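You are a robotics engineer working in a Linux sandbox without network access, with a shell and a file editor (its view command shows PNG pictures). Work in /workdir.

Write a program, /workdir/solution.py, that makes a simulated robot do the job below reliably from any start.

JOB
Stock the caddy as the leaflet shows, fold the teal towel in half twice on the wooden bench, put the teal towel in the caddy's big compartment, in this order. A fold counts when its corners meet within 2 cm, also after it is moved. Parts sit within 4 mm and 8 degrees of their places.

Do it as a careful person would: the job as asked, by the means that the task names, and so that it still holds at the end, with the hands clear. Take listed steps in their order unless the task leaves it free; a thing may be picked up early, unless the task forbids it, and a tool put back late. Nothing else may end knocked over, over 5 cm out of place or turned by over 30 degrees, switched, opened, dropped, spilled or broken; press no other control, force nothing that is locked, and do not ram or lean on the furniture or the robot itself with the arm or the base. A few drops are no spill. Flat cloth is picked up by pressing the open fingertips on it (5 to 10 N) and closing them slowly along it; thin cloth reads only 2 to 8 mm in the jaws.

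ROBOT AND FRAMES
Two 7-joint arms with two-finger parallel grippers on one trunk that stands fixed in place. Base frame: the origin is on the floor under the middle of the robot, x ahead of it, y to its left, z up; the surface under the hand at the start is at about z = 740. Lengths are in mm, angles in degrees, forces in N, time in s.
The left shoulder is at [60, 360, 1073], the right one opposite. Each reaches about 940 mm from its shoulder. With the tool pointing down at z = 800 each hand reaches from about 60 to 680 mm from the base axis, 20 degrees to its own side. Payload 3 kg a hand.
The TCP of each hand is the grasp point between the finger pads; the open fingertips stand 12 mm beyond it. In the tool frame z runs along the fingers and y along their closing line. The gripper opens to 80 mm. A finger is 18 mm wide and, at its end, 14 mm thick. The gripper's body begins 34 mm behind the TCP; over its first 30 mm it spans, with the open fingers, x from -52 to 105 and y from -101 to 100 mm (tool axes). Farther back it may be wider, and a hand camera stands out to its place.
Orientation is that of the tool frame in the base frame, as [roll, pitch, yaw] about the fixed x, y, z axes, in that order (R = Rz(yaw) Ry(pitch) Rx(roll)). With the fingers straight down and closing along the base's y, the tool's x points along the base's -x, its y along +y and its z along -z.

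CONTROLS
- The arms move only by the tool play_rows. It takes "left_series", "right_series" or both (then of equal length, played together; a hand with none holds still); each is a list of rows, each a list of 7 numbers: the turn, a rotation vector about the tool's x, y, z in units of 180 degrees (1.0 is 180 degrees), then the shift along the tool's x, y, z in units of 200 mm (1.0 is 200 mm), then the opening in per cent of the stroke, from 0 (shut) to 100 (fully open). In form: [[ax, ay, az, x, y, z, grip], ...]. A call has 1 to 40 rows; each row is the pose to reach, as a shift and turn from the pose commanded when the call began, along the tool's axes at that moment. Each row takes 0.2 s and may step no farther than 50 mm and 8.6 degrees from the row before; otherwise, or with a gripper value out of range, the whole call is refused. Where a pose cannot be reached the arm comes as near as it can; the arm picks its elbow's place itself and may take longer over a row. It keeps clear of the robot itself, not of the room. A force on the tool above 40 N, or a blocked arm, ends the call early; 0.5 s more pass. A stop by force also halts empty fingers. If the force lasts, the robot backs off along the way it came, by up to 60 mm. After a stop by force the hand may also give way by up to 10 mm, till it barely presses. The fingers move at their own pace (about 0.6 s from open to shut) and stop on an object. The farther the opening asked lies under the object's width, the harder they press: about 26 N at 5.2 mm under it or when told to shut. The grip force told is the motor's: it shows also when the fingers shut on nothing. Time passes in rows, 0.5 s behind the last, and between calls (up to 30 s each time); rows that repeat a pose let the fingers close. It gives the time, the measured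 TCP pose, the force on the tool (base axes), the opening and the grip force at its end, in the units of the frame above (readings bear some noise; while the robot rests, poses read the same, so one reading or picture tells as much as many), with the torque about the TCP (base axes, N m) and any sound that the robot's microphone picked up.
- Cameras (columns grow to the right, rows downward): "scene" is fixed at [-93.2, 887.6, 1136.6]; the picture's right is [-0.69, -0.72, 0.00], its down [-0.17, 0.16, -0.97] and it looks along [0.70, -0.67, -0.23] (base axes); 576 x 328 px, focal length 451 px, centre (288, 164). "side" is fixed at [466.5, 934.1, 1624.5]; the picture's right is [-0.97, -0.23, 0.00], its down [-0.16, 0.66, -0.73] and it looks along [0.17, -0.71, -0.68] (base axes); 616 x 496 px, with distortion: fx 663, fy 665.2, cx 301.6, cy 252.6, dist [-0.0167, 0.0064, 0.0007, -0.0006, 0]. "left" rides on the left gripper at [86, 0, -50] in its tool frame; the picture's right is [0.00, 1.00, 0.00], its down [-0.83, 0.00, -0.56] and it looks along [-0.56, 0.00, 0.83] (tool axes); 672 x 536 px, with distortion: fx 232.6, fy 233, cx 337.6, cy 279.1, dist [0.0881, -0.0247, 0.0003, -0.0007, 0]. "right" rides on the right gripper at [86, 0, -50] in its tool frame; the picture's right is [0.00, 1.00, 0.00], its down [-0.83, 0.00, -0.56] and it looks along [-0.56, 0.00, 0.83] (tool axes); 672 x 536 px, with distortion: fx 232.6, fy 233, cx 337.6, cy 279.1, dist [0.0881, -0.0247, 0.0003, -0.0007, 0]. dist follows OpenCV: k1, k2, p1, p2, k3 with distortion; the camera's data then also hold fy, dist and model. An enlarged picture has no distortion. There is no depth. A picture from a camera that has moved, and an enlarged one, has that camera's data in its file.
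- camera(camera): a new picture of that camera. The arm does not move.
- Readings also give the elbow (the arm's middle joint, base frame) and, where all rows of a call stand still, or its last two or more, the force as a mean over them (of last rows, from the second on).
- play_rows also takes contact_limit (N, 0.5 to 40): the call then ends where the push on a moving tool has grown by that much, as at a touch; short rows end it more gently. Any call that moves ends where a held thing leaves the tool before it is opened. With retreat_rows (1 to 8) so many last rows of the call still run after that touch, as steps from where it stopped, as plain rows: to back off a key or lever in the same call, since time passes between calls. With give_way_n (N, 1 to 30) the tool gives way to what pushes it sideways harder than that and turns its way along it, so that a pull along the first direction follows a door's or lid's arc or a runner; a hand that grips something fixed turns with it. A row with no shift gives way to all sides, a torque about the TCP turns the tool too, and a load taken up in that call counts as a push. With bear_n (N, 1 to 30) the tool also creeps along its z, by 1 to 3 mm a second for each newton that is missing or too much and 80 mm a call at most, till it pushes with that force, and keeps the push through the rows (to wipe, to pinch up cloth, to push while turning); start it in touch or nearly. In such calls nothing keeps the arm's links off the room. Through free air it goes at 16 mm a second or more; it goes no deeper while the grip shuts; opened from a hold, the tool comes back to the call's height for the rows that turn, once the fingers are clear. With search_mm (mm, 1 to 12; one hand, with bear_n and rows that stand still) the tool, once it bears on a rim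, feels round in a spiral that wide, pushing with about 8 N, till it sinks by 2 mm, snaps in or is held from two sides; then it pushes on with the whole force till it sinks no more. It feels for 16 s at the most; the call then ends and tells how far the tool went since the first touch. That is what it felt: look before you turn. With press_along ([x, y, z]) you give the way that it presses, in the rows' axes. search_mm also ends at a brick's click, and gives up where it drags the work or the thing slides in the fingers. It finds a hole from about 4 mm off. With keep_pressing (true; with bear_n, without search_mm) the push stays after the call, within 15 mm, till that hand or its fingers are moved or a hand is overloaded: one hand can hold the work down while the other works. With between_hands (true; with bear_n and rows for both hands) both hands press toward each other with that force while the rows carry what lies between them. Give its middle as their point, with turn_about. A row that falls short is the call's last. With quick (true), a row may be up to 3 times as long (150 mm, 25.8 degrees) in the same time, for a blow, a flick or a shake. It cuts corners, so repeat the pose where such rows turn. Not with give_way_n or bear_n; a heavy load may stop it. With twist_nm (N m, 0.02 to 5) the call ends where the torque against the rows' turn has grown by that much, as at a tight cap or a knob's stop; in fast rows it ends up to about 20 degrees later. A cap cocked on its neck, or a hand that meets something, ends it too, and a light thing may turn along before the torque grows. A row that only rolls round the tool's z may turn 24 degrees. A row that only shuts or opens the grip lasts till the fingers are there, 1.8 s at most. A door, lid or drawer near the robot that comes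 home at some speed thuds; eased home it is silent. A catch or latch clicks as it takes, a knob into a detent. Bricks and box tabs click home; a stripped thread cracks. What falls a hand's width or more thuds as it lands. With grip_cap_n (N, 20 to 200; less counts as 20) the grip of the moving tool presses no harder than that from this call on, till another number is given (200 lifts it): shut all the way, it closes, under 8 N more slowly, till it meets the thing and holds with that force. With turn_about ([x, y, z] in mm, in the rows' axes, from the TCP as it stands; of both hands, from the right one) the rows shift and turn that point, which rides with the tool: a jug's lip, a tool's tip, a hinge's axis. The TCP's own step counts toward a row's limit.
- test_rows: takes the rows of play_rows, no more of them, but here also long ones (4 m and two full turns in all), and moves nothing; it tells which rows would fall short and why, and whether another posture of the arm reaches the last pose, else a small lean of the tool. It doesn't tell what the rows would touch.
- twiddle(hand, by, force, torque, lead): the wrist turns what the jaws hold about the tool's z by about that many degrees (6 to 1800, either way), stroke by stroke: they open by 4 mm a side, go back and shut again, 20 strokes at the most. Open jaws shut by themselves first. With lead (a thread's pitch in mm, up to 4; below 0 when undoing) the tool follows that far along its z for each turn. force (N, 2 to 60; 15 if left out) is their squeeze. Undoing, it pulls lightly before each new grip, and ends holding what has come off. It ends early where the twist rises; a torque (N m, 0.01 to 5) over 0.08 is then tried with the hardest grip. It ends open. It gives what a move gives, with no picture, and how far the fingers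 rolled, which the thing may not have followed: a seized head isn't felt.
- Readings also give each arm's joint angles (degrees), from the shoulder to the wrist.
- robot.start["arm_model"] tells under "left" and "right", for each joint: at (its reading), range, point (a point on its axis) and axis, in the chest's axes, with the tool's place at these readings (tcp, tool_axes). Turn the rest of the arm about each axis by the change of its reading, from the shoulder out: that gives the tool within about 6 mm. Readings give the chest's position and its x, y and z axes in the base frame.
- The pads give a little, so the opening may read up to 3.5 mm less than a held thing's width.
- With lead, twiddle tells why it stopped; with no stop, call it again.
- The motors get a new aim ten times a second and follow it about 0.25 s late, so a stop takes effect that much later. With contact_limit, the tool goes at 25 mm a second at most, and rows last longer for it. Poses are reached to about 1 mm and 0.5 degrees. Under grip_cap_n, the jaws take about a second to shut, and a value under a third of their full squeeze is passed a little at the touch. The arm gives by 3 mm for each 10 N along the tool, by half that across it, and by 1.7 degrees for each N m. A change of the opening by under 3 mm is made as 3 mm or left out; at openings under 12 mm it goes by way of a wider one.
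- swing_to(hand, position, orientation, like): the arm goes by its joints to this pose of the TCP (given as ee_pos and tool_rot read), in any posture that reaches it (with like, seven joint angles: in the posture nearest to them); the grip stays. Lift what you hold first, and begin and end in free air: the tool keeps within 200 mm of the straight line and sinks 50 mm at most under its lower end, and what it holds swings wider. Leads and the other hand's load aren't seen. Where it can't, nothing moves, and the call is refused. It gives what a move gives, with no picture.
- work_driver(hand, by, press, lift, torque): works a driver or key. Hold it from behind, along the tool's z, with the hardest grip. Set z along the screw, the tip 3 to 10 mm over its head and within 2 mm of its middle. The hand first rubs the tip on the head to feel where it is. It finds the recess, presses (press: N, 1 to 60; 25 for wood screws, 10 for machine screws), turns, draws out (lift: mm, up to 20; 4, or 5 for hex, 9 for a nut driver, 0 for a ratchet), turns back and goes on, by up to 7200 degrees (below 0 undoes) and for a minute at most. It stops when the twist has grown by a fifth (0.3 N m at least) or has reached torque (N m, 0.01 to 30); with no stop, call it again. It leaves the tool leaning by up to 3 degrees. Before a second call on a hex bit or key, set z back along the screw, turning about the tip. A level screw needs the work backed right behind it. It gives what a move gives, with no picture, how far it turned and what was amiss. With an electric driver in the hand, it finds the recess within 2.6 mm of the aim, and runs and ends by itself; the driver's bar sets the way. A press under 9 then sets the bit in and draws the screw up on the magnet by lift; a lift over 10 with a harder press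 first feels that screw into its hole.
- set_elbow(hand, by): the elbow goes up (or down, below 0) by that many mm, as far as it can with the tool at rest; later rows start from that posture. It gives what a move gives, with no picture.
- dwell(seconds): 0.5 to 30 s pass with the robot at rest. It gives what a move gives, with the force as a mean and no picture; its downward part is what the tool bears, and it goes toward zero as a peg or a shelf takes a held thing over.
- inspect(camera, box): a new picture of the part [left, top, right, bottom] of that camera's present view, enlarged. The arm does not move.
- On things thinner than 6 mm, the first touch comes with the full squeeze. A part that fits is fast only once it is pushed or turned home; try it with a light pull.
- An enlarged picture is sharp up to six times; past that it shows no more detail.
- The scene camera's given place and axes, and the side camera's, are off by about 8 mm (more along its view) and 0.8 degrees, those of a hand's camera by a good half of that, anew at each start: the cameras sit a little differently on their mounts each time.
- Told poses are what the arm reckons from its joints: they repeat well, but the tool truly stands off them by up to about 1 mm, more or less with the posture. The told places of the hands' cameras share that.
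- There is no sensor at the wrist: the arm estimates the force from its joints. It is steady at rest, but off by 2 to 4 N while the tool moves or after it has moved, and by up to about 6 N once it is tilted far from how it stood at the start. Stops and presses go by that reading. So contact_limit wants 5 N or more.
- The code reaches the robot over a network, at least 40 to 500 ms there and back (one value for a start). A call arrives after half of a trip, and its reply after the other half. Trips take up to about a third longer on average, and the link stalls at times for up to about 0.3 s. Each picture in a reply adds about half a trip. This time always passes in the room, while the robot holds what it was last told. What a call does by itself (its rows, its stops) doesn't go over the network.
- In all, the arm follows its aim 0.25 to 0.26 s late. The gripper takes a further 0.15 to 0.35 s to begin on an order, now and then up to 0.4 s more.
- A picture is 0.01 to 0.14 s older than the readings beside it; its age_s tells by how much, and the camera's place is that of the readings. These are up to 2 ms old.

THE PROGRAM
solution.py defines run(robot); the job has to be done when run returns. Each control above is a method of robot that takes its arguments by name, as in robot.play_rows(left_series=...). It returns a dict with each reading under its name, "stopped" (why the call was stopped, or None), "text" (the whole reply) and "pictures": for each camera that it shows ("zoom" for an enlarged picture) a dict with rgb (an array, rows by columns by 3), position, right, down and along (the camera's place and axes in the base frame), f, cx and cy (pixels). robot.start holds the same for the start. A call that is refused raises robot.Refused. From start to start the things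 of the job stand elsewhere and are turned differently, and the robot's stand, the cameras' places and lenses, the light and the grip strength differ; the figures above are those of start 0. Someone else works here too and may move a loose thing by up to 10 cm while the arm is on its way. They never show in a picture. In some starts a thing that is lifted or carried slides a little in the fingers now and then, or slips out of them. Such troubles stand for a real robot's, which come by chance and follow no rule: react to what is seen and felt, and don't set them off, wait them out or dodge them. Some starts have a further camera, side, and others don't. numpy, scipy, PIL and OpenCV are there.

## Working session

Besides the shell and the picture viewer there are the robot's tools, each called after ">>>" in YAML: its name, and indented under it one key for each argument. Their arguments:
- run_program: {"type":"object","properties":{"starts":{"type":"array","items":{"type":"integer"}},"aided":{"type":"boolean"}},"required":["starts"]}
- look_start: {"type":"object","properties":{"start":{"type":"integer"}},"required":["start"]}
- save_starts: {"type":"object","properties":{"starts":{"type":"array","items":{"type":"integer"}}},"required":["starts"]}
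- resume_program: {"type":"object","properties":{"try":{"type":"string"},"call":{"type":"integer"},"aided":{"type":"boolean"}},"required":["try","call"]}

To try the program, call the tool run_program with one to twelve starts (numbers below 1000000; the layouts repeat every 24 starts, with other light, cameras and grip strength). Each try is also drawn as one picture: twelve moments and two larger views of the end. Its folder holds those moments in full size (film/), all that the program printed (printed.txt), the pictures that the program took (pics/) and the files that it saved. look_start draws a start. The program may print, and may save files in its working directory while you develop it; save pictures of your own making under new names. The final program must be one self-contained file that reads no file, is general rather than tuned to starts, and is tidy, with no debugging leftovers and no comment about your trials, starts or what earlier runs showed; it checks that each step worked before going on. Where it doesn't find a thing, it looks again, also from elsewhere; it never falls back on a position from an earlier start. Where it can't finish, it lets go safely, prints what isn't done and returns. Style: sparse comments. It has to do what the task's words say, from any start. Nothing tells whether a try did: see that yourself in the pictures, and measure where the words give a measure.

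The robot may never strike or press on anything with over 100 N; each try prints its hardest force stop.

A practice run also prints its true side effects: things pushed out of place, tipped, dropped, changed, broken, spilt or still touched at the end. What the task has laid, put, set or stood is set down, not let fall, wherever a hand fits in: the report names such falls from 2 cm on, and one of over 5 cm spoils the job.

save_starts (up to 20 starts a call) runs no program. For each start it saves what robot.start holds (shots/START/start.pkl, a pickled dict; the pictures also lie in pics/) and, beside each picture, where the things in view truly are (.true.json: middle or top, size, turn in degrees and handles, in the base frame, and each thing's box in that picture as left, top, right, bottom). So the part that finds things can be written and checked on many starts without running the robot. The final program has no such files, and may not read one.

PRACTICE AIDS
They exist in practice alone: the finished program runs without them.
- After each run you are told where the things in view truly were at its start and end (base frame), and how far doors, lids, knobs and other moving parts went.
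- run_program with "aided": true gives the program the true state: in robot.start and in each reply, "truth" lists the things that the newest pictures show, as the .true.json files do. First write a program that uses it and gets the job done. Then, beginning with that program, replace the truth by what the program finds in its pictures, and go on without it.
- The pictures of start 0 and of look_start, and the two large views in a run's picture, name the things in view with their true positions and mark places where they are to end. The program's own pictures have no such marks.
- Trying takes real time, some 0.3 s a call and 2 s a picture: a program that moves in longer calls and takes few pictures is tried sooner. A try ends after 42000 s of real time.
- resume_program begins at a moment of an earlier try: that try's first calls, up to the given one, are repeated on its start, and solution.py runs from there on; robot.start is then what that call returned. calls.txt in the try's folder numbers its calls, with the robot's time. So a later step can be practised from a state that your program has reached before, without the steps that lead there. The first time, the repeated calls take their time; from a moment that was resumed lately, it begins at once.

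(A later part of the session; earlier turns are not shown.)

```bash
cd /workdir && cat src/f_stock.py
```

```text
# ---------------------------------------------------------------- stocking

LEAFLET_STEPS = (("red", "yellow", "green"), ("blue", "orange"), ("purple", "pink"))
OVER_ALL_Z = 912.0
OTHER = {LEFT: RIGHT, RIGHT: LEFT}


def tilts_for(part, goal):
    if not goal.upright:
        return 62, 90, -90, 110, -110, 130, -130
    if part.kind == BRUSH:
        return (62,)
    return (0, 15, -15, 30, -30, 42, -42, 52, -52) + (62, -62) * (not part.upright)


def in_tool(part, tilt):
    """A part as it lies in the jaws, where this tilt of the hand stands it upright."""
    axis = tool(0, tilt)[2]
    return Part(part.colour, -part.kind.held_at * axis, axis, part.kind)


def carrying_height(part):
    return OVER_ALL_Z + KINDS[part.colour].held_at


def placings(hand, room, grip, goal):
    """Poses from which to let go of a part (`grip`, in the tool's axes) at its goal, the best first."""
    cloud, tilt, found = room.cloud(goal.colour), np.degrees(np.arctan2(-grip.axis[0], -grip.axis[2])), []
    for early in (0, 5, 10):
        poses = poses_at(hand, goal, tilt, cloud, grip, early, -2)
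        found += [(score - early / 4 - abs(tilt) / 40, pose) for score, pose in poses]
        if poses and poses[0][0] > AMPLE - 4:
            break
    return sorted(found, key=lambda f: -f[0])


def graspings(hand, room, part, tilt):
    raised = 3.5 * (part.kind == BRUSH or part.kind == BOTTLE and part.upright)
    return poses_at(hand, part, tilt, room.cloud(part.colour), in_tool(part, tilt), raised, -5)


def stocking_order(caddy):
    """The leaflet's steps; within a step, the farthest socket first."""
    return [c for step in LEAFLET_STEPS for c in sorted(step, key=lambda c: -dist(caddy.socket(c), SHOULDER[LEFT]))]


def outlook(room, caddy):
    """The merit of the hardest placing if the caddy stood there."""
    trial, worst = Room(room.corner, room.caddy), AMPLE
    trial.caddy, trial.parts, trial.stocked = caddy, room.parts, list(room.stocked)
    for colour in (c for c in stocking_order(caddy) if c not in room.stocked):
        best, goal = -9.0, trial.seated(colour)
        hands = (LEFT,) if KINDS[colour] == BRUSH else (LEFT, RIGHT)
        for hand, tilt in [(h, t) for h in hands for t in tilts_for(room.parts[colour], goal)]:
            if best < min(worst, 6):
                best = max([best] + [score for score, _ in placings(hand, trial, in_tool(goal, tilt), goal)[:1]])
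        worst = min(worst, best)
        trial.stocked.append(colour)
    return worst


def leeway(pose):
    return [To(pose.p - 8 * UP), To(pose.p + backing(pose.R)), To(pose.p + 60 * UP)]


def transfer(hands, room, hand, part, goal, failed=(), to_beat=-99):
    """The merit and the grasp of the best way to a goal that the arm can go, or None."""
    options = []
    for tilt in tilts_for(part, goal):
        grasps = [(g, 6 * sum(h == hand and turn_between(w.R, grasp.R) < 28 and dist(w.p, grasp.p) < 22 for h, w in failed), grasp)
                  for g, grasp in graspings(hand, room, part, tilt)]
        grasps.sort(key=lambda g: g[1] - g[0])
        places = placings(hand, room, in_tool(part, tilt), goal) if grasps else []
        options += [(min(g + 2, p, 10) + (g + p) / 20 - abs(tilt) / 15 - doubt, min(g + 2, p) - doubt, grasp, place)
                    for g, doubt, grasp in grasps[:6:2] for p, place in places[:14] if min(g + 2, p) - doubt > to_beat]
    if options:
        make_way(hands, hand)
    height, refused = carrying_height(part), []
    for _, score, grasp, place in sorted(options, key=lambda o: -o[0]):
        if len(refused) > 25:
            break
        if grasp in refused or place in refused:
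            continue
        there = route(hand, hands.now(hand), grasp, height)
        if not hands.can(hand, there):
            refused.append(grasp)
        elif not hands.can(hand, there + route(hand, grasp, place, height) + leeway(place)):
            refused.append(place)
        else:
            note("transfer", hand, part.colour, score, "refused", len(refused), "grasp", grasp.p, yaw_and_tilt(hand, grasp.p, grasp.R), grasp.R[2, 1] * 57, "place", place.p, yaw_and_tilt(hand, place.p, place.R))
            return score, grasp
    return None


def make_way(hands, hand):
    other = OTHER[hand]
    if dist(hands.p(other), PARKED[other].p) > 30:
        hands.travel(other, PARKED[other], 1020)


def find_caddy(hands, hand, near):
    for far, turn, tilt in ((330, 0, -15), (400, 30, 0), (400, -30, 0)):
        hands.travel(hand, viewpoint(hand, at(near, WALL_Z), far, turn, tilt, 1020), 1020)
        view = hands.look(hand)
        caddy = spot_caddy(view)
        if caddy is not None:
            caddy, clarity = caddy.fitted(view)
            if clarity > 1.5:
                return caddy
    raise Failed("the caddy is not to be seen")


def find_parts(hands, room, wanted):
    """Looks over the bench for these parts, and notes all loose ones on the way; returns those not found."""
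    make_way(hands, LEFT)
    missing = set(wanted)
    for offset, turn in (((70, 310), 0), ((90, 420), -30), ((40, 250), 40), ((0, 20), 0), ((-90, 170), -40), ((0, -230), 0)):
        hands.travel(LEFT, viewpoint(LEFT, at(room.caddy.xy + offset, 760), 350, turn, -15, 1000), 1000)
        hands.set_grip(LEFT, OPEN)
        view = hands.look(LEFT)
        for colour in set(KINDS) - set(room.stocked):
            score, part = spot_part(view, colour, room.caddy, room.plan)
            if score > (3.1 if KINDS[colour] == BRUSH else 2.5):
                room.parts[colour] = part
                missing.discard(colour)
        if not missing:
            break
    return missing


def look_round(hands, place):
    """Views of a place from four sides."""
    hand = min(SHOULDER, key=lambda h: dist(SHOULDER[h][:2], place) - 60 * (h == LEFT))
    make_way(hands, hand)
    views = []
    for turn, tilt in ((60, -10), (0, -15), (-60, -10), (-180, -25)):
        pose = viewpoint(hand, at(place, 760), 300, turn * (1 if hand == LEFT else -1), tilt, 975)
        if posture(hand, pose.p, pose.R)[0] > 0:
            hands.travel(hand, To(pose.p, pose.R, OPEN), 975)
            views.append(hands.look(hand))
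    return views


def search(hands, room, colour, near):
    """Finds a part however it lies: near a place, else in its socket or elsewhere on the bench."""
    areas = ((0, 0), (60, 300), (-130, 150), (-60, -250), (40, 540))
    for place in [near[:2]] + [room.caddy.xy + offset for offset in areas]:
        for _ in range(2):
            place = np.minimum(place, (900, 700))
            score, part = locate(look_round(hands, place), colour, room.caddy, place)
            note("located", colour, "from", place, "at", part.foot, part.axis * 10, score * 10)
            if score > 2.25 and dist(part.point(50)[:2], place) < 110:
                return part
            if score < 2.05:
                break
            place = part.point(50)[:2]
    raise Failed(f"the {colour} {KINDS[colour].name} is not to be found")


def pick(hands, hand, part, grasp):
    """Closes the fingers on a part; returns it as held, or None."""
    kind = part.kind
    hands.travel(hand, To(grasp.p + 80 * UP, grasp.R, kind.opening), carrying_height(part))
    view = hands.look(hand)
    seen, clarity = part.settled(view, 2.0)
    note("before grasp", seen.foot, seen.foot - part.foot, "clarity", clarity * 10, "like", seen.likeness(view) * 10)
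    if clarity < 1.35 or seen.likeness(view) < (0.25 if clarity > 1.7 else 0.4):
        return None
    p = grasp.p + seen.point(kind.held_at) - part.point(kind.held_at)
    R = grasp.R if part.upright else about("z", heading(seen.axis) - heading(part.axis)) @ grasp.R
    up = unit(UP - R[:, 1] * R[2, 1])
    hands.go(hand, To(p + 32 * up, R), step=25)
    centring = [To(p + 6 * up), *[To(grip=kind.width + 1)] * 3] * (kind == BRUSH)
    hands.go(hand, *centring, To(p), step=10, contact_limit=8)
    if hands.p(hand)[2] < p[2] + 9 and -3 < hands.set_grip(hand, 0) - kind.width < 1.4:
        note("holds", hands.width(hand), hands.p(hand) - p)
        return Held(seen, hands.look(hand), hands.now(hand), hands.width(hand))
    note("MISSED", hands.width(hand), hands.p(hand) - p)
    let_go(hands, hand, kind)
    return None


def let_go(hands, hand, kind):
    hands.set_grip(hand, kind.opening)
    now = hands.now(hand)
    hands.go(hand, To(now.p + backing(now.R) * (now.R[2, 0] < 0)), step=12)
    hands.go(hand, To(hands.p(hand) + 70 * UP), step=20)


def holding(hands, hand, kind):
    return hands.width(hand) > min(kind.width, 16) - 5


def hover(hands, room, hand, part, goal, height, shunned=()):
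    """Brings the held part to a height over its goal; returns how early it is to be let go, or None."""
    now = hands.now(hand)
    near = dist(part.foot[:2], goal.foot[:2]) < 45 and part.axis @ goal.axis > 0.85 and part.foot[2] > goal.foot[2] + height - 12
    options = [(score - near * turn_between(now.R, pose.R) / 9, pose)
               for score, pose in placings(hand, room, part.carried(now, TOOL), goal)
               if all(turn_between(pose.R, R) > 12 for R in shunned)]
    for _, place in sorted(options, key=lambda o: -o[0])[:12]:
        lowered = part.carried(now, place).foot[2] - goal.foot[2]
        end = To(place.p + (height - lowered) * UP, place.R)
        short = near and turn_between(now.R, place.R) < 25
        path = [end] if short else route(hand, now, end, carrying_height(part))
        if hands.can(hand, path + leeway(place)):
            note("hover", yaw_and_tilt(hand, place.p, place.R), "early", lowered, "merit", _)
            return None if hands.go(hand, *path, step=15 if short else 36) else lowered
    return None


def lower(hands, hand, part, mouth, depth):
    """Lowers the held part's foot through a mouth; returns how deep it got and whether it met anything."""
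    p = hands.p(hand) + mouth - part.foot
    hands.go(hand, To(p + 10 * UP), step=10)
    met = hands.go(hand, To(p - depth * UP), step=5, contact_limit=7)
    note("sunk", p[2] - hands.p(hand)[2], "of", depth, hands.read[hand + "_ft_force"], hands.read[hand + "_joint angles"])
    return p[2] - hands.p(hand)[2], met


def put_in(hands, room, hand, held):
    """Lowers the held part into its socket; tells whether it is in."""
    colour, kind = held.part.colour, held.part.kind
    depth = SOCKETS[colour][2] - FLOOR_Z
    part, early, shunned, nudges = held.part.carried(TOOL, hands.now(hand)), None, [], [0, 0, 3, -3]
    for _ in range(8):
        if early is None:
            early = hover(hands, room, hand, part, room.seated(colour), depth + 28, shunned)
        if early is None or not nudges or not holding(hands, hand, kind):
            return False
        view, now = hands.look(hand), hands.now(hand)
        part = held.follow(view)
        caddy = room.caddy.fitted(view)[0]
        mouth, sure = caddy.aim(view, colour, room.stocked)
        note("caddy", caddy.xy - room.caddy.xy, caddy.yaw - room.caddy.yaw, "aim", mouth - caddy.socket(colour), sure * 10, "miss", mouth - part.foot)
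        if sure < 1.6:
            room.caddy, early = find_caddy(hands, hand, room.caddy.xy), None
            part = part.carried(now, hands.now(hand))
            continue
        room.caddy = caddy
        if part.axis[2] < np.cos(np.radians(3)):
            early = hover(hands, room, hand, part, room.seated(colour), depth + 28, shunned)
            part = part.carried(now, hands.now(hand))
            if early is None:
                return False
        mouth = at(mouth + nudges.pop(0) * np.cross(hands.R(hand)[:, 1], UP), FLOOR_Z + depth)
        sunk, met = lower(hands, hand, part, mouth, depth - early - 1)
        if sunk > max(depth - 19, 5.5) and holding(hands, hand, kind):
            part = held.follow(hands.look(hand), sunk)
            note("verify", part.point(sunk) - mouth)
            if dist(part.point(sunk)[:2], mouth[:2]) < 9:
                return True
        now = hands.now(hand)
        part = held.part.carried(TOOL, now)
        hands.go(hand, To(now.p + (sunk + 28) * UP), step=10)
        if not met and sunk < depth - early - 4:
            shunned.append(now.R)
            part, early = part.carried(now, hands.now(hand)), None
    return False


def put_down(hands, room, hand, held, goal):
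    """Stands or lays the held part on a level place; tells whether it got there."""
    part = held.part.carried(TOOL, hands.now(hand))
    for height in (45, 35):
        if hover(hands, room, hand, part, goal, height) is None or not holding(hands, hand, part.kind):
            return False
        now = hands.now(hand)
        part = held.follow(hands.look(hand))
        if part.axis @ goal.axis > np.cos(np.radians(4)):
            break
    lower(hands, hand, part.carried(now, hands.now(hand)), goal.foot, 4)
    return True


def in_place(hands, hand, room, colour):
    """Whether a part is seen to stand in its socket, from one of several sides."""
    for turn, tilt in ((0, -15), (60, -10), (-60, -10)):
        hands.travel(hand, viewpoint(hand, room.caddy.socket(colour), 270, turn, tilt), OVER_ALL_Z + 60)
        view = hands.look(hand)
        room.caddy = room.caddy.fitted(view)[0]
        seated = room.seated(colour)
        seen, clarity = seated.settled(view, 1.0)
        note("in place?", colour, seen.foot - seated.foot, clarity * 10, seen.likeness(view) * 10)
        if seen.likeness(view) > 0.25 and dist(seen.foot, seated.foot) < (9 if seen.kind == BRUSH else 4):
            return True
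    return False


def stops_for(room, part):
    """Ways for a part to wait in the big compartment till it is taken anew: standing, or else lying."""
    spots = [room.caddy.point(u, v, FLOOR_Z) for u in (-80, -35, 10) for v in (-75, -28, 15)]
    if part.kind != BRUSH:
        yield Part(part.colour, min(spots, key=lambda p: max(dist(p, shoulder) for shoulder in SHOULDER.values())))
    if not part.upright:
        middle = at(room.caddy.compartment(), FLOOR_Z + max(radius for _, radius in part.kind.profile))
        for angle in (0, 45, -45, 90, -90, 180, 135, -135):
            axis = at(toward(angle), 0)
            yield Part(part.colour, middle - part.kind.sides[-1][2] / 2 * axis, axis)


def choose_move(hands, room, part, failed):
    """The next move as (the part with its hold, hand, grasp, a stop on the way or None for the socket); the hand is None if there is none."""
    goal, best, to_beat = room.seated(part.colour), (part, None, None, None), -9
    for hand in SHOULDER:
        direct = transfer(hands, room, hand, part, goal, failed, to_beat)
        if direct is not None:
            best, to_beat = (part, hand, direct[1], None), direct[0] + 2
        if to_beat >= (4 if part.upright else 0):
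            return best
    demands = [least for least in (4, 0, -4) if least > to_beat + 1] + [to_beat]
    for least, held, stop, hand in product(demands, part.holds(), stops_for(room, part), SHOULDER):
        relay = transfer(hands, room, hand, held, stop, failed, least)
        if relay is not None and any(transfer(hands, room, h, stop, goal, (), max(to_beat, 0)) for h in (OTHER[hand], hand)):
            return held, hand, relay[1], stop
    return best


def put_back(hands, hand, part, grasp):
    kind = part.kind
    if not hands.go(hand, *route(hand, hands.now(hand), To(grasp.p + 25 * UP, grasp.R), carrying_height(part)), step=30):
        hands.go(hand, To(grasp.p + 4 * UP * (kind == BRUSH)), step=5, contact_limit=6)
        let_go(hands, hand, kind)
    elif holding(hands, hand, kind):
        raise Failed(f"the {kind.name} can't be put back")


def carry(hands, room, part, hand, grasp, stop):
    """Takes a part to a stop or to its socket; tells whether it got there."""
    make_way(hands, hand)
    held = pick(hands, hand, part, grasp)
    if held is None:
        return False
    grasp = hands.now(hand)
    if put_in(hands, room, hand, held) if stop is None else put_down(hands, room, hand, held, stop):
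        let_go(hands, hand, part.kind)
        return stop is not None or in_place(hands, hand, room, part.colour)
    if holding(hands, hand, part.kind):
        put_back(hands, hand, part, grasp)
    return False


def seat(hands, room, colour):
    """Moves a part till it stands in its socket; after a mishap it is sought afresh."""
    failed, blocked = [], 0
    for _ in range(8):
        planned = room.caddy
        part, hand, grasp, stop = choose_move(hands, room, room.parts[colour], failed)
        blocked += hand is None
        if blocked > 2:
            break
        if hand is not None and carry(hands, room, part, hand, grasp, stop):
            if stop is None or stop.upright:
                room.parts[colour] = stop or room.seated(colour)
            else:
                room.parts[colour] = search(hands, room, colour, stop.point(50))
        else:
            near = part.foot if hand is None else hands.p(hand)
            for arm in SHOULDER if hand is None else ():
                hands.park(arm)
            make_way(hands, LEFT)
            room.caddy = find_caddy(hands, LEFT, room.caddy.xy)
            find_parts(hands, room, [])
            room.parts[colour] = search(hands, room, colour, near)
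            if dist(planned.xy, room.caddy.xy) > 25:
                draw_caddy_near(hands, room)
            if hand is not None and dist(room.parts[colour].foot, part.foot) < 15:
                failed.append((hand, grasp))
        if room.is_seated(room.parts[colour]):
            room.stocked.append(colour)
            return note("STOCKED", colour)
    raise Failed(f"the {colour} {KINDS[colour].name} is not in its socket")


def draw_caddy_near(hands, room):
    """Pulls the caddy a little toward the robot by its wall, where its far sockets are out of reach."""
    caddy = room.caddy
    outlooks = {pull: outlook(room, Caddy(caddy.xy - (pull, 0), caddy.yaw)) for pull in (0, 20, 36)}
    pull = min(p for p, score in outlooks.items() if score > min(max(outlooks.values()) - 1, 3))
    note("outlooks", list(outlooks.values()), "pull", pull)
    if not pull:
        return
    holds = [(caddy.point(-143.7, v, 766), 90) for v in (-80, -28, 25)] + [(caddy.point(u, -133.6, 766), 0) for u in (-90, -35, 20)]
    holds += [(caddy.point(73.6, -28, 766), 90)]
    poses = [To(p, tool(caddy.yaw + way + flip, tilt), 18) for p, way in holds for flip in (0, 180) for tilt in (0, 15, -15, -30, -42)]
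    cloud = room.cloud()
    for pose in sorted(poses, key=lambda w: -merit(LEFT, w.p, w.R, 18, cloud) - 2 * -w.R[2, 2])[:8]:
        end = To(pose.p - (pull, 0, 0))
        if merit(LEFT, pose.p, pose.R, 18, cloud) > 0 and hands.can(LEFT, route(LEFT, hands.now(LEFT), pose, CLEAR_Z) + [end]):
            hands.travel(LEFT, To(pose.p + 60 * UP, pose.R, 18))
            seen, clarity = caddy.fitted(hands.look(LEFT))
            if clarity > 1.5 and dist(seen.xy, caddy.xy) < 4 and not hands.go(LEFT, pose, step=10, contact_limit=8):
                hands.set_grip(LEFT, 0)
                hands.go(LEFT, end, To(), step=6)
                hands.set_grip(LEFT, 18)
            hands.go(LEFT, To(hands.p(LEFT) + 60 * UP), step=15)
            break
    room.caddy = find_caddy(hands, LEFT, caddy.xy)


def stock_caddy(hands, room):
    for colour in find_parts(hands, room, KINDS):
        room.parts[colour] = search(hands, room, colour, room.caddy.xy + (60, 300))
    draw_caddy_near(hands, room)
    for colour in stocking_order(room.caddy):
        seat(hands, room, colour)


def find_bench(hands):
    for p, tilt in (((560, -380, 1080), -10), ((600, -460, 1060), -20), ((500, -430, 1100), 0)):
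        hands.travel(RIGHT, To(p, tool(0, tilt)), 1020)
        view = hands.look(RIGHT)
        for warmth in (0.08, 0.14, 0.04):
            corner = bench_corner(view, warmth)
            if corner is not None:
                return corner
    raise Failed("the bench's corner is not to be seen")


def get_bearings(hands):
    """Finds the bench and the caddy, and trues both hand cameras on the caddy's sockets."""
    hands.move({RIGHT: [To((560, -380, 1080), tool(0, -10), OPEN)], LEFT: [To((600, 170, 1090), tool(0), OPEN)]})
    caddy = spot_caddy(hands.look(LEFT)) or find_caddy(hands, LEFT, (740, 50))
    for hand in (RIGHT, LEFT):
        make_way(hands, hand)
        for _ in range(3):
            views = []
            for turn, tilt, far in ((-55, -10, 280), (0, -15, 260), (55, -10, 280), (0, 15, 400)):
                hands.travel(hand, viewpoint(hand, caddy.point(15, 25, WALL_Z), far, turn, tilt))
                views.append(hands.look(hand))
            hands.mount[hand], seen, miss = find_mount(views, caddy)
            note("mount", hands.mount[hand], miss * 100)
            if miss < 0.6:
                caddy = seen
                break
            hands.mount[hand] = np.zeros(6)
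            caddy = find_caddy(hands, hand, caddy.xy)
        else:
            raise Failed("the caddy's sockets are not clearly seen")
    make_way(hands, RIGHT)
    return Room(find_bench(hands), caddy)
```

```bash
cd /workdir && cat src/g_towel.py src/h_run.py
```

```text
# ---------------------------------------------------------------- spreading the towel

OVERHANG = 20.0
FRONT, SIDEWAYS = 180.0, -90.0


def survey(hands, room):
    """The towel's outline, from above."""
    plan = Plan(room.corner - 80, room.corner + (560, 600))
    for offset, tilt in (((180, 180), -10), ((150, 330), 0), ((230, 100), 10)):
        hands.travel(RIGHT, To(at(room.corner + offset, 1026), tool(0, tilt), OPEN), 860)
        towel = towel_outline(hands.look(RIGHT), plan)
        if towel is not None:
            return towel
    raise Failed("the towel is not to be seen")


def lane(room):
    """The y of the spread towel's middle: clear of the bench's right edge and, as far as may be, of the caddy."""
    walls = np.vstack(room.caddy.walls())
    limit = walls[walls[:, 0] < room.corner[0] + 200, 1].min(initial=np.inf)
    return float(np.clip(limit - SIDE / 2 - 38, room.corner[1] + 150, max(room.corner[1] + 180, -410)))


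def on_cloth(view, pose, opening, towel):
    """Whether the towel still lies round both fingertips."""
    teal = tealness(view.rgb)
    tip, ahead, aside = pose.p + FINGERTIP * pose.R[:, 2], unit(pose.R[:, 0] * (1, 1, 0)), pose.R[:, 1]
    offsets = [(-12, -12), (-12, 0), (-12, 12), (-12, 24), (0, 18), (0, 28), (12, 18), (12, 28), (24, 18)]
    for side in (1, -1):
        spots = [at(tip + side * max(opening / 2 + across, 0) * aside + along * ahead, BENCH_Z + 3) for across, along in offsets]
        spots = [spot for spot in spots if towel.depth(spot) > 4]
        if len(spots) < 3 or (view.sample(teal, np.array([spots])) > 0.3).mean() < 0.7:
            return False
    return True


def drag(hands, room, towel, track, opening=76.0):
    """Presses both fingertips on the towel and slides them along a track of (xy, heading across the tips).

    Returns where the spot that was pressed lies now."""
    def poses(flip, tilt):
        turns = [tool(angle + flip, tilt) for _, angle in track]
        return [To(at(xy, BENCH_Z + 2 + abs(tilt) / 7) - FINGERTIP * R[:, 2], R) for (xy, _), R in zip(track, turns)]

    def worth(flip, tilt):
        yaws = [yaw_and_tilt(RIGHT, w.p, w.R)[0] for w in poses(flip, tilt)]
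        if np.abs(np.diff(yaws) - np.diff([angle for _, angle in track])).max() > 90:
            return -99
        return min(10, *[merit(RIGHT, w.p, w.R, opening, cloud) for w in poses(flip, tilt)]) - abs(tilt) / 8 - abs(yaws[0]) / 90

    cloud = room.cloud()
    ways = sorted([(worth(flip, tilt), flip, tilt) for flip in (0, 180) for tilt in (0, 12, -12, 24, -24)], reverse=True)
    for score, flip, tilt in ways[:4]:
        first, *rest = poses(flip, tilt)
        above = To(first.p + 90 * UP, first.R, opening)
        if score > -4 and hands.can(RIGHT, route(RIGHT, hands.now(RIGHT), above, CLEAR_Z) + [first] + rest):
            break
    else:
        note("NO DRAG", ways[:3])
        return track[0][0]
    hands.travel(RIGHT, above)
    hands.go(RIGHT, To(first.p + 6 * UP), step=22)
    press = dict(bear_n=9, press_along=[float(v) for v in -first.R[2]])
    hands.go(RIGHT, *[To()] * 7, **press)
    now = hands.now(RIGHT)
    pressed = on_cloth(hands.look(RIGHT), now, opening, towel)
    note("drag", score, yaw_and_tilt(RIGHT, first.p, first.R), [np.r_[xy - room.corner, a] for xy, a in (track[0], track[-1])], "z", now.p[2], pressed)
    if pressed:
        step = np.clip(max(dist(w.p, first.p) for w in rest) / 4, 6, 18)
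        hands.go(RIGHT, To(), To(), *[To(at(w.p, now.p[2]), w.R) for w in rest], step=step, turn=6, **press)
    hands.rise(RIGHT, 830)
    return track[-1 if pressed else 0][0]


@dataclass
class Hold:
    """Where to press the towel; the rest of it lies toward `trail` and reaches so far. It may come within `brink` of an edge."""
    spot: np.ndarray
    trail: float
    reach: float
    opening: float = 76.0
    brink: float = 29.0

    def firm(self, towel, room):
        tips = [self.spot + side * (self.opening / 2 + 5) * toward(self.trail + 90) for side in (1, -1)]
        return all(towel.depth(tip) > 9 and (tip > room.corner + 12).all() for tip in tips)

    def creases(self, towel, within):
        return int((np.linalg.norm(towel.creases - self.spot, axis=1) < within).sum())

    def edge(self):
        return min((SIDEWAYS, FRONT), key=lambda edge: abs(wrap(edge - self.trail)))


def comb(hands, room, towel, hold, edge):
    """Turns the towel, slides it till all but the pressed spot hangs over an edge of the bench, and draws it back."""
    turn, radius = wrap(edge - hold.trail), np.clip(dist(hold.spot, towel.middle), 50, 105)
    way = int(edge == SIDEWAYS)
    line = np.array([min(room.corner[0] + 205, 750), lane(room)])

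    def inside(far):
        return np.where(np.arange(2) == way, room.corner + far, line), hold.trail + turn

    start = hold.spot + radius * toward(hold.trail)
    end = inside(np.clip((start - room.corner)[way] - 60, 30, 105))[0]
    shares = np.linspace(0, 1, 2 + int(abs(turn) / 30))
    track = [(start + (end - start) * k - radius * toward(hold.trail + turn * k), hold.trail + turn * k) for k in shares]
    back = min(hold.reach + 14, 305 if way else 815 - room.corner[0])
    return drag(hands, room, towel, track + [inside(hold.brink)] * 3 + [inside(back)], hold.opening)


def holds_on(towel):
    """Holds at the outline's corners and along it, each with the doubt that it is at the cloth's own hem."""
    for corner in towel.corners():
        for inset, opening in ((58, 66), (56, 50), (52, 34), (46, 20)):
            doubt = max(1.5 - corner["score"], 0) * 8 + (66 - opening) / 3
            yield doubt, Hold(corner["tip"] + inset * corner["inward"], heading(corner["inward"]), 412 - inset, opening)
    for index in range(0, len(towel.points), 10):
        middle, way, bend = fit_line(towel.run(index, -50, 50))
        yield min(bend * 3, 20) + min(fit_line(towel.run(index, -130, 130))[2], 20), Hold(
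            middle + 42 * leftward(way), heading(leftward(way)), SIDE - 20)


def comb_flaws(hands, room, towel, square, last):
    """Combs the towel from its smoothest corner or edge, though not from where it was held last."""
    flaws = np.vstack([square.bare, towel.creases, towel.middle]).mean(0) - towel.middle

    def cost(doubt, hold):
        lee = unit(flaws) @ toward(hold.trail) * (towel.area > 0.45 * SPREAD ** 2)
        again = sum(dist(hold.spot, spot) < 50 for spot in last)
        return doubt + hold.creases(towel, 30 + hold.opening / 2.5) * 0.7 + wrap(hold.edge() - hold.trail) ** 2 / 500 - 12 * lee + 45 * again

    holds = [(cost(doubt, hold), hold) for doubt, hold in holds_on(towel) if hold.firm(towel, room)]
    score, hold = min(holds, key=lambda h: h[0], default=(0, Hold(towel.middle, SIDEWAYS, 200, 40)))
    note("hold", score, hold.reach, hold.opening)
    return comb(hands, room, towel, hold, hold.edge())


def comb_square(hands, room, towel, square, last):
    """Combs the towel from a far edge over the front of the bench, so that it ends square to it."""
    holds = [Hold(square.toward(side, SIDE / 2 - 45), square.yaw + side + 180, SIDE - 42) for side in (0, 90, -90)]
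    holds = [hold for hold in holds if hold.firm(towel, room) and hold.creases(towel, 130) < 25]
    if not holds:
        return comb_flaws(hands, room, towel, square, last)
    hold = min(holds, key=lambda h: abs(wrap(FRONT - h.trail)) + 3 * h.creases(towel, 130) + 60 * sum(dist(h.spot, s) < 50 for s in last))
    return comb(hands, room, towel, hold, FRONT)


class Spreading:
    """Lays the towel flat, step by step, with its near hem a little over the bench's edge."""

    def __init__(self):
        self.last, self.clean = [], False

    def step(self, hands, room, towel):
        """Makes the next move; once none is needed, returns the near hem's corners, by hand."""
        square = Square(towel, room.corner)
        corners = {hand: square.toward(angle, SPREAD / 2 ** 0.5) for hand, angle in ((LEFT, 135), (RIGHT, -135))}
        over = room.corner[0] - np.array([corners[LEFT][0], corners[RIGHT][0]])
        self.clean |= all(towel.depth(c + 16 * unit(square.middle - c)) > 0 for c in corners.values()) and over.max() < 15
        note("towel", square.middle - room.corner, square.yaw, "area", towel.area / SPREAD ** 2 * 100, "filled", square.filled * 100, "creases", len(towel.creases), over, self.clean)
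        if square.filled < 0.86 or towel.area < 0.6 * SPREAD ** 2:
            self.last, self.clean = [comb_flaws(hands, room, towel, square, self.last)], False
        elif (not self.clean or square.filled < 0.95 or len(towel.creases) > 40 or abs(square.yaw) > 6
              or abs(square.middle[1] - lane(room)) > 30 or over.min() < -60):
            self.last, self.clean = [comb_square(hands, room, towel, square, self.last)], False
        elif np.abs(over - OVERHANG).max() > 6:
            spot, way = square.toward(180, 50), over.mean() - OVERHANG
            drag(hands, room, towel, [(spot, 0), (spot + (way + 2 * np.sign(way), 0), -square.yaw)])
        else:
            return corners
        return None


# ---------------------------------------------------------------- folding

HEM_HOLD = {LEFT: tool(90, -30), RIGHT: tool(-90, -20)}
HEM_POSTURE = {LEFT: [110, 57, -58, 105, 100, 20, 70], RIGHT: [-8, -6, -15, 152, 76, 30, -6]}
SIDES = ((LEFT, 1), (RIGHT, -1))
CORNER_INSET, LEAN, HEM_Z = 22.0, 42.0, 744.0
# how far the lower fingertip stands off the bench's edge, its height, and the opening
SCOOP = ((32, 703, 80), (3, 703, 80), (3, 706, 80), (3, 715, 80), (3, 724, 72), (3, 731, 62), (3, 736, 52), (3, 739, 42),
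         (3, 741, 32), (2, 742, 22), (1, 743, 12), *[(0, HEM_Z, 0)] * 4)


def holding_hem(hold, xy, z, lean=LEAN, way=0.0, grip=0.0, back=0.0):
    """The pose with the lower fingertip at a point, closing across a hem and leaning toward the cloth, which lies toward `way`."""
    R = about("z", way) @ about("y", -lean) @ hold
    middle = at(xy, z) + grip / 2 * R[:, 1] * np.sign(R[2, 1])
    return To(middle - (FINGERTIP + 9 * abs(hold[2, 0]) + back) * R[:, 2], R, grip)


def before_hem(hold, spot, way=0.0):
    return holding_hem(hold, spot - 60 * toward(way), 870, 35, way, OPEN, 20)


def lies_as_before(hands, hand, room, towel):
    view, now = hands.look(hand), hands.now(hand)
    for box in finger_boxes(OPEN):
        view.cover(now.p + (box[:3] + CUBE * (box[3:] + 3)) @ now.R.T)
    grid = Plan(towel.points.min(0) - 40, towel.points.max(0) + 40, 8).xy.reshape(-1, 2)
    depth, spots = np.array([towel.depth(p) for p in grid]), np.insert(grid, 2, BENCH_Z + 6, axis=1)
    telling = (grid > room.corner + 10).all(1) & (abs(abs(depth) - 24) < 12) & view.shows(spots) & (view.sample(view.clear, spots[None])[0] > 0)
    agrees = (view.sample(tealness(view.rgb), spots[None])[0] > 0.3) == (depth > 0)
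    note("as before", hand, telling.sum(), agrees[telling].mean() * 100)
    return agrees[telling].sum() >= 0.7 * telling.sum()


def bite(hands, hand):
    """How far from the fingertips the cloth is seen to reach into the closed jaws."""
    view = hands.look(hand).seen_from(hands.now(hand))
    slit = np.array([[(0, y, z) for y in np.arange(-6, 6.1, 0.3)] for z in np.arange(FINGERTIP, -30, -0.5)])
    cloth = view.sample(tealness(view.rgb), slit).max(1) > 0.35
    note("bite", hand, 0.5 * np.argmin(np.r_[cloth, False]))
    return 0.5 * np.argmin(np.r_[cloth, False])


def scoop(hands, room, towel, holds, spots, way):
    """Brings a finger up under a hem that stands over the bench's edge and closes on both its faces; tells whether it holds."""
    def poses(*steps):
        return {h: [holding_hem(holds[h], spots[h] - off * toward(way), z, LEAN, way, grip) for off, z, grip in steps] for h in spots}

    if not all(lies_as_before(hands, hand, room, towel) for hand in spots):
        return False
    stop = hands.move(poses((50, 740, OPEN))) or hands.move(poses(*SCOOP), step=14)
    note("held", [hands.width(h) for h in spots], *[hands.read[h + "_ft_force"] for h in spots])
    if stop or not holding_cloth(hands, *spots) or min(bite(hands, hand) for hand in spots) < 18:
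        hands.move(poses((2, 742, 20), (5, 738, 40), (12, 730, 60), (30, 730, 70), (55, 745, OPEN)), step=10)
        hands.move({h: [before_hem(holds[h], spots[h], way)] for h in spots})
        return False
    return True


def holding_cloth(hands, *which):
    return all(0.8 < hands.width(hand) < 25 for hand in which)


def abreast(spots, z, lean=LEAN, grip=0.0):
    return {h: holding_hem(HEM_HOLD[h], spots[h], z, lean, 0, grip) for h in SHOULDER}


def together(hands, *ways, **options):
    return hands.move({h: [way[h] for way in ways] for h in SHOULDER}, **options)


def lower_hem(hands, room, middle):
    """Where the corners of the trailing hem lie on the bench, by hand; None if they are not seen."""
    plan = Plan((room.corner[0] - 50, middle - 220), (room.corner[0] + 125, middle + 220))
    corners = {}
    for hand, side in SIDES:
        view = hands.look(hand)
        part = towel_outline(view, plan)
        guess = None if part is None else part.points[(part.points @ (-1, side)).argmax()]
        if guess is None or not view.shows(at(guess, BENCH_Z + 2), 12):
            return None
        corner = part.corner_near(guess, 15)
        corners[hand] = guess if corner is None else corner
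    note("hem", [c - room.corner for c in corners.values()])
    lies_well = abs(dist(*corners.values()) - SIDE) < 14 and all(c[0] > room.corner[0] - 8 for c in corners.values())
    return corners if lies_well else None


def fold_once(hands, room, towel, corners):
    """Takes the near hem by both corners, trails the towel onto the bench and lays the hem back on the other."""
    edge = room.corner[0]
    spots = {h: np.array([edge + 1, corners[h][1] - side * (CORNER_INSET + 1.5)]) for h, side in SIDES}
    middle, half = (spots[LEFT][1] + spots[RIGHT][1]) / 2, SIDE / 2 - CORNER_INSET

    def both(x, z, lean, grip=0.0):
        way = abreast({h: (edge + x, middle + side * half) for h, side in SIDES}, z, lean, grip)
        return way if slack(LEFT, way[LEFT].p, way[LEFT].R) > 5 else both(x - 3, z, lean, grip)

    def trail(height):
        stop = together(hands, both(0, 1030, 22), both(-35, 1030, 22), both(-35, height, 22), step=30)
        if stop or together(hands, both(50, height, 28), both(168, 880, 42), both(118, 838, 27), step=20):
            return None
        return lower_hem(hands, room, middle)

    def lay_back(hem):
        along = unit(hem[LEFT] - hem[RIGHT])
        inward = -leftward(along)
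        # the upper layer is laid a little to the left: it gains as much on the inside of the second fold
        ends = {h: (hem[LEFT] + hem[RIGHT]) / 2 + (side * half + 2.5) * along + (spots[h][0] - corners[h][0] + 6) * inward for h, side in SIDES}
        note("ends", *[e - room.corner for e in ends.values()])

        def short_of(far, z, lean=LEAN, grip=0.0):
            return abreast({h: ends[h] + far * inward for h in ends}, z, lean, grip)

        together(hands, short_of(55, 815, 34), short_of(16, 780, 40), short_of(0, 757), step=15)
        together(hands, *[short_of(0, z, LEAN, grip) for z, grip in ((759, 14), (761, 24), (760, 34), (758, 34))])
        together(hands, short_of(-30, 760, LEAN, 34), short_of(-45, 790, LEAN, 34), short_of(-70, 900, 30, 34), step=14)

    for hand in (RIGHT, LEFT):
        hands.swing(hand, both(-35, ALOFT_Z, 22, OPEN)[hand], HEM_POSTURE[hand])
    ready = not hands.move({h: [before_hem(HEM_HOLD[h], spots[h])] for h in spots})
    if ready and scoop(hands, room, towel, HEM_HOLD, spots, 0):
        together(hands, both(0, 790, 36), both(0, 900, 28), step=30)
        for height in (1006, 1011, 1002):
            hem = trail(height) if holding_cloth(hands, LEFT, RIGHT) else None
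            if hem is not None and holding_cloth(hands, LEFT, RIGHT):
                lay_back(hem)
                break
        else:
            together(hands, both(150, 900, 30), both(150, 765, 30), *[both(150, 765, 30, 30)] * 3, both(0, 900, 30, 30), step=20)
    hands.go(LEFT, To(hands.p(LEFT) + (-40, 60, 90)))
    hands.park(LEFT)


def lined_up(hands, room, towel, box, size, anchor, place, across=0):
    """Whether the folded towel lies square to the bench with the middle of one side at a place; if not, slides it there."""
    way = place - box.point(*anchor)
    note("box", box.middle - room.corner, box.yaw, box.size, box.filled * 100, "way", way)
    if abs(box.yaw) < 2.5 and abs(way @ anchor) < 4 and dist(way, 0) < 15:
        return True
    spot = box.point(*anchor) - about("z", box.yaw)[:2, :2] @ (size * anchor / 2)
    drag(hands, room, towel, [(spot, across + box.yaw), (np.array(place) - size * anchor / 2 + unit(way), across)])
    return False


def fold_again(hands, room, towel, box, size):
    """Takes the strip's right end, which stands over the bench's edge, and carries it over to the left end."""
    hold, left_end = tool(-90), box.point(-0.06, 1)
    start = np.array([box.point(-0.06, -1)[0], room.corner[1] + 1])
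    end = left_end - (start[1] - left_end[1] + size[1] + 15) * toward(box.yaw + 90)

    def arc_at(share, z, lean):
        return holding_hem(hold, start + (end - start) * share, z, lean, 90)

    hands.go(RIGHT, before_hem(hold, start, 90))
    if scoop(hands, room, towel, {RIGHT: hold}, {RIGHT: start}, 90):
        hands.go(RIGHT, arc_at(0.03, 775, 38), arc_at(0.2, 830, 25), arc_at(0.5, 863, 0), arc_at(0.72, 846, -15), step=20)
        hands.go(RIGHT, arc_at(0.92, 797, -18), arc_at(1, 757, -18), step=15)
        hands.set_grip(RIGHT, 56)
        hands.go(RIGHT, To(hands.p(RIGHT) + (0, 10, 50)), step=15)
    hands.rise(RIGHT, 950)


# ---------------------------------------------------------------- putting the towel away

PACKET_TILTS = (0, 15, -18, -35)
PACKET_WAY = {LEFT: 0, RIGHT: 90}
PACKET, PACKET_OPENING = 150.0, 30.0


def layings(hand, tilt, room):
    """Paths that trail the hanging towel over a wall, which sweeps its layers one way, into the big compartment.

    They come with their merits, the best first; the last pose is for the open hand."""
    middle, cloud, found = room.caddy.compartment(), room.cloud(), []
    for (side, outside), askew, flipped in product(((0, 214), (180, 150)), (0, 12, -12), (0, 1)):
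        way, hold = room.caddy.yaw + side + askew, tool(180 * flipped - 90, tilt)

        def pose(far, z, lean):
            return holding_hem(hold, middle + far * toward(way), z, lean, way)

        def worth(*poses):
            return min(10, *[merit(hand, w.p, w.R, PACKET_OPENING, cloud) for w in poses])

        first = max((15, 30, 0, 45), key=lambda lean: worth(pose(outside, 879, lean)) - abs(lean - 20) / 20)
        if worth(pose(outside, 879, first)) < 1:
            continue
        paths = []
        for last, high in product((20, 8, 32), (0, 15, 30, 45)):
            end = -46 + high / 3
            stops = ((outside, 915), (outside, 879), (95, 872), (20, 826 + high / 2), (end, 768 + high), (end - 18, 780 + high))
            path = [pose(far, z, first + (last - first) * share) for (far, z), share in zip(stops, (0, 0, 0.3, 0.7, 1, 1))]
            score = worth(*path[-2:])
            if score > 1:
                paths.append((min(score, worth(*path[:-2])) - high / 8 - abs(last - 22) / 12, path))
        score, path = max(paths, key=lambda p: p[0], default=(-99, None))
        if score > -6:
            found.append((score - abs(askew) / 6 - 20 * flipped - 2 * (path[0].p[0] < room.corner[0] + 20), path))
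    return sorted(found, key=lambda f: -f[0])


def carryings(hand, start, end):
    """Routes over the stocked caddy; in some the hand stands upright while it turns."""
    for height in (1085, 1050):
        yield route(hand, start, end, height)
        a, b = (To(at(start.p + (end.p - start.p) * share, height), tool(yaw_and_tilt(hand, w.p, w.R)[0]))
                for share, w in ((0.3, start), (0.6, end)))
        yield route(hand, start, a, height) + route(hand, a, b, height) + route(hand, b, end, height)


def way_on(hands, hand, before, laying):
    """A route from the end of one path to the start of another, such that the arm can go all three; or None."""
    return next((way for way in carryings(hand, before[-1], laying[0]) if hands.can(hand, before + way + laying)), None)


def spine_spot(hand, room):
    """Where the folded towel's spine is to stand over the bench's edge for this hand."""
    return np.array([room.corner[0] + 1, lane(room) + 70]) if hand == LEFT else room.corner + (115, 1)


def ways_into_caddy(hand, room):
    """A hand's ways to lay the towel into the caddy, as (merit, tilt, path), the best first."""
    found = []
    for tilt in PACKET_TILTS:
        taking = holding_hem(tool(-90, tilt), spine_spot(hand, room), HEM_Z, LEAN, PACKET_WAY[hand])
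        ease = posture(hand, taking.p, taking.R)[0]
        if ease > 3:
            found += [(score + min(ease, 8) / 4 - abs(tilt) / 20, tilt, path) for score, path in layings(hand, tilt, room)[:4]]
    note("ways", hand, sorted([f[0] for f in found])[::-1][:5])
    return sorted(found, key=lambda f: -f[0])


def plan_stowing(hands, hand, room, spot):
    """The hand's tilt and the paths that lift, carry and lay the towel, or None."""
    way = PACKET_WAY[hand]
    for score, tilt, laying in ways_into_caddy(hand, room):
        hold = tool(-90, tilt)
        taking = route(hand, hands.now(hand), before_hem(hold, spot, way), ALOFT_Z)
        taking += [holding_hem(hold, spot - off * toward(way), z, LEAN, way, grip) for off, z, grip in (*SCOOP[:2], SCOOP[-1])]
        lifting = [holding_hem(hold, spot + far * toward(way), z, lean, way) for far, z, lean in ((25, 790, 32), (60, 860, 20), (65, 910, 15))]
        carrying = way_on(hands, hand, taking + lifting, laying)
        if carrying is not None:
            note("stow", hand, tilt, score, laying[-2].p, wrap(heading(laying[0].p - laying[-1].p) - room.caddy.yaw), laying[0].R[2, 1], laying[-1].R[2, 1])
            return tilt, lifting, carrying, laying
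    return None


def caddy_in_sight(hands, hand, room):
    view = hands.look(hand)
    caddy, clarity = room.caddy.fitted(view)
    if clarity < 1.5:
        caddy, clarity = (spot_caddy(view) or caddy).fitted(view)
    note("over caddy", caddy.xy - room.caddy.xy, clarity * 10, hands.width(hand))
    return caddy if clarity > 1.5 else room.caddy


def put_away(hands, hand, room, towel, spot, plan):
    """Takes the folded towel by its spine and lays it into the big compartment; tells whether it got there."""
    tilt, lifting, carrying, laying = plan
    hold, way = tool(-90, tilt), PACKET_WAY[hand]
    hands.travel(hand, before_hem(hold, spot, way), ALOFT_Z)
    if not scoop(hands, room, towel, {hand: hold}, {hand: spot}, way):
        return False
    stop = hands.go(hand, *lifting, step=20) or not holding_cloth(hands, hand) or hands.go(hand, *carrying[:-1], step=25, turn=5)
    if not stop:
        planned, room.caddy = room.caddy, caddy_in_sight(hands, hand, room)
        if dist(planned.xy, room.caddy.xy) > 8 or abs(wrap(planned.yaw - room.caddy.yaw)) > 4:
            ways = ((way_on(hands, hand, [hands.now(hand)], path), path) for _, path in layings(hand, tilt, room))
            laying = next((way + path for way, path in ways if way), None)
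            if laying is None:
                raise Failed("the caddy has been moved out of reach")
        stop = hands.go(hand, *laying[:-4], step=20, turn=5) or hands.go(hand, *laying[-4:-1], step=10)
    hands.look(hand)
    laid = not stop and holding_cloth(hands, hand)
    hands.set_grip(hand, PACKET_OPENING)
    if laid:
        hands.go(hand, To(laying[-1].p), To(laying[-1].p + 40 * UP), step=8)
    hands.rise(hand, ALOFT_Z)
    return laid


class Stowing:
    """Brings the folded towel's spine over the edge from which a hand can take it to the caddy, and has it carried there."""

    def __init__(self, room):
        self.way, self.combs = PACKET_WAY[RIGHT], 0
        merits = {hand: max([w[0] for w in ways_into_caddy(hand, room)], default=-99) for hand in SHOULDER}
        self.choice = sorted(merits, key=lambda hand: -merits[hand] - 1.5 * (hand == RIGHT))

    def step(self, hands, room, towel, box):
        """Makes the next move; tells whether the towel is in the caddy."""
        if not self.choice:
            raise Failed("no way to lay the towel into the caddy")
        hand = self.choice[0]
        way, spot = PACKET_WAY[hand], spine_spot(hand, room)
        inward = np.round(toward(way))
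        flap = sum(towel.depth(crease) > 24 and crease[0] < box.middle[0] + 10 for crease in towel.creases) > 4
        if flap and self.combs < 2 and self.way == PACKET_WAY[RIGHT]:
            # a corner that has fallen back over the top drops out once it hangs
            hold = Hold(box.middle - 58 * toward(self.way + box.yaw), self.way + box.yaw, PACKET, brink=14)
            self.combs += 1
            if dist(comb(hands, room, towel, hold, hold.edge()), hold.spot) > 1:
                self.way = hold.edge()
        elif way != self.way:
            end = spot + 75 * inward
            if drag(hands, room, towel, [(box.middle, a) for a in np.linspace(self.way + box.yaw, way, 3)] + [(end, way)]) is end:
                self.way = way
        elif lined_up(hands, room, towel, box, box.size, inward, spot + (PACKET - OVERHANG - 3) * inward, way):
            spot = np.where(inward, spot, box.point(*-inward))
            room.caddy = find_caddy(hands, RIGHT, room.caddy.xy)
            make_way(hands, hand)
            plan = plan_stowing(hands, hand, room, spot)
            if plan is not None:
                return put_away(hands, hand, room, towel, spot, plan)
            self.choice.pop(0)
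        return False


def fold_and_stow(hands, room):
    """Looks at the towel and makes the move that its shape calls for, till it is carried to the caddy."""
    spreading, made, sizes, stowing = Spreading(), 0, {}, None
    for _ in range(45):
        make_way(hands, RIGHT)
        towel = survey(hands, room)
        box = Box(towel)
        folds = box.folds() if box.folds() <= made else 0
        size = sizes.setdefault(folds, box.size)
        if folds == 0:
            corners = spreading.step(hands, room, towel)
            if corners is not None:
                note("SPREAD")
                fold_once(hands, room, towel, corners)
                spreading, made, sizes = Spreading(), 1, {}
                note("FOLD1")
        elif folds == 1:
            if lined_up(hands, room, towel, box, size, (0, 1), room.corner + (115, size[1] - OVERHANG - 2)):
                fold_again(hands, room, towel, box, size)
                made, stowing = 2, None
                note("FOLD2")
        else:
            stowing = stowing or Stowing(room)
            if stowing.step(hands, room, towel, box):
                return
    raise Failed("the towel does not fold neatly")


def check_towel(hands, room):
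    make_way(hands, LEFT)
    hands.travel(LEFT, viewpoint(LEFT, at(room.caddy.compartment(), FLOOR_Z), 300, 0, -25, 1000), 1000)
    view = hands.look(LEFT)
    room.caddy = room.caddy.fitted(view, 2.5, 6)[0]
    middle = room.caddy.compartment()
    plan = Plan(middle - 260, middle + 260, 2.0)
    line = plan.outline(plan.draw(view, tealness(view.rgb), WALL_Z) > 0.4)
    if line is None:
        raise Failed("it is not to be seen there")
    inside = (line - middle) @ about("z", room.caddy.yaw)[:2, :2]
    note("in compartment", inside.min(0), inside.max(0), Box(Outline(line)).size, Outline(line).area / SPREAD ** 2 * 100)
    if np.abs(inside).max() > 118:
        raise Failed("it reaches over the wall")


# ---------------------------------------------------------------- the job

def stand_down(hands, room):
    """Sets down whatever a hand still holds, and lifts both hands clear."""
    for hand in SHOULDER:
        if room is not None and hands.grip[hand] == 0 and hands.width(hand) > 0.8:
            over_bench = np.maximum(hands.p(hand)[:2], room.corner + 60)
            hands.go(hand, To(at(over_bench, hands.p(hand)[2])), step=20)
            hands.go(hand, To(at(over_bench, BENCH_Z + 20)), step=5, contact_limit=7)
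            hands.set_grip(hand, min(hands.width(hand) + 16, OPEN))
        hands.rise(hand, 1000, step=25)


def run(robot):
    hands, room = Hands(robot), None
    steps = [("the caddy is not stocked", stock_caddy), ("the towel is not folded and put away", fold_and_stow),
             ("the towel does not lie well in the big compartment", check_towel)]
    try:
        room = get_bearings(hands)
        while steps:
            steps[0][1](hands, room)
            steps.pop(0)
        print("Done: the caddy is stocked, and the towel lies folded in its big compartment.")
    except Exception as reason:
        note(__import__("traceback").format_exc())
        print(f"Not done: {'; '.join(text for text, _ in steps[:2])} ({reason}).")
    try:
        stand_down(hands, room)
    except robot.Refused as reason:
        print(f"The hands could not be lifted clear ({reason}).")
```

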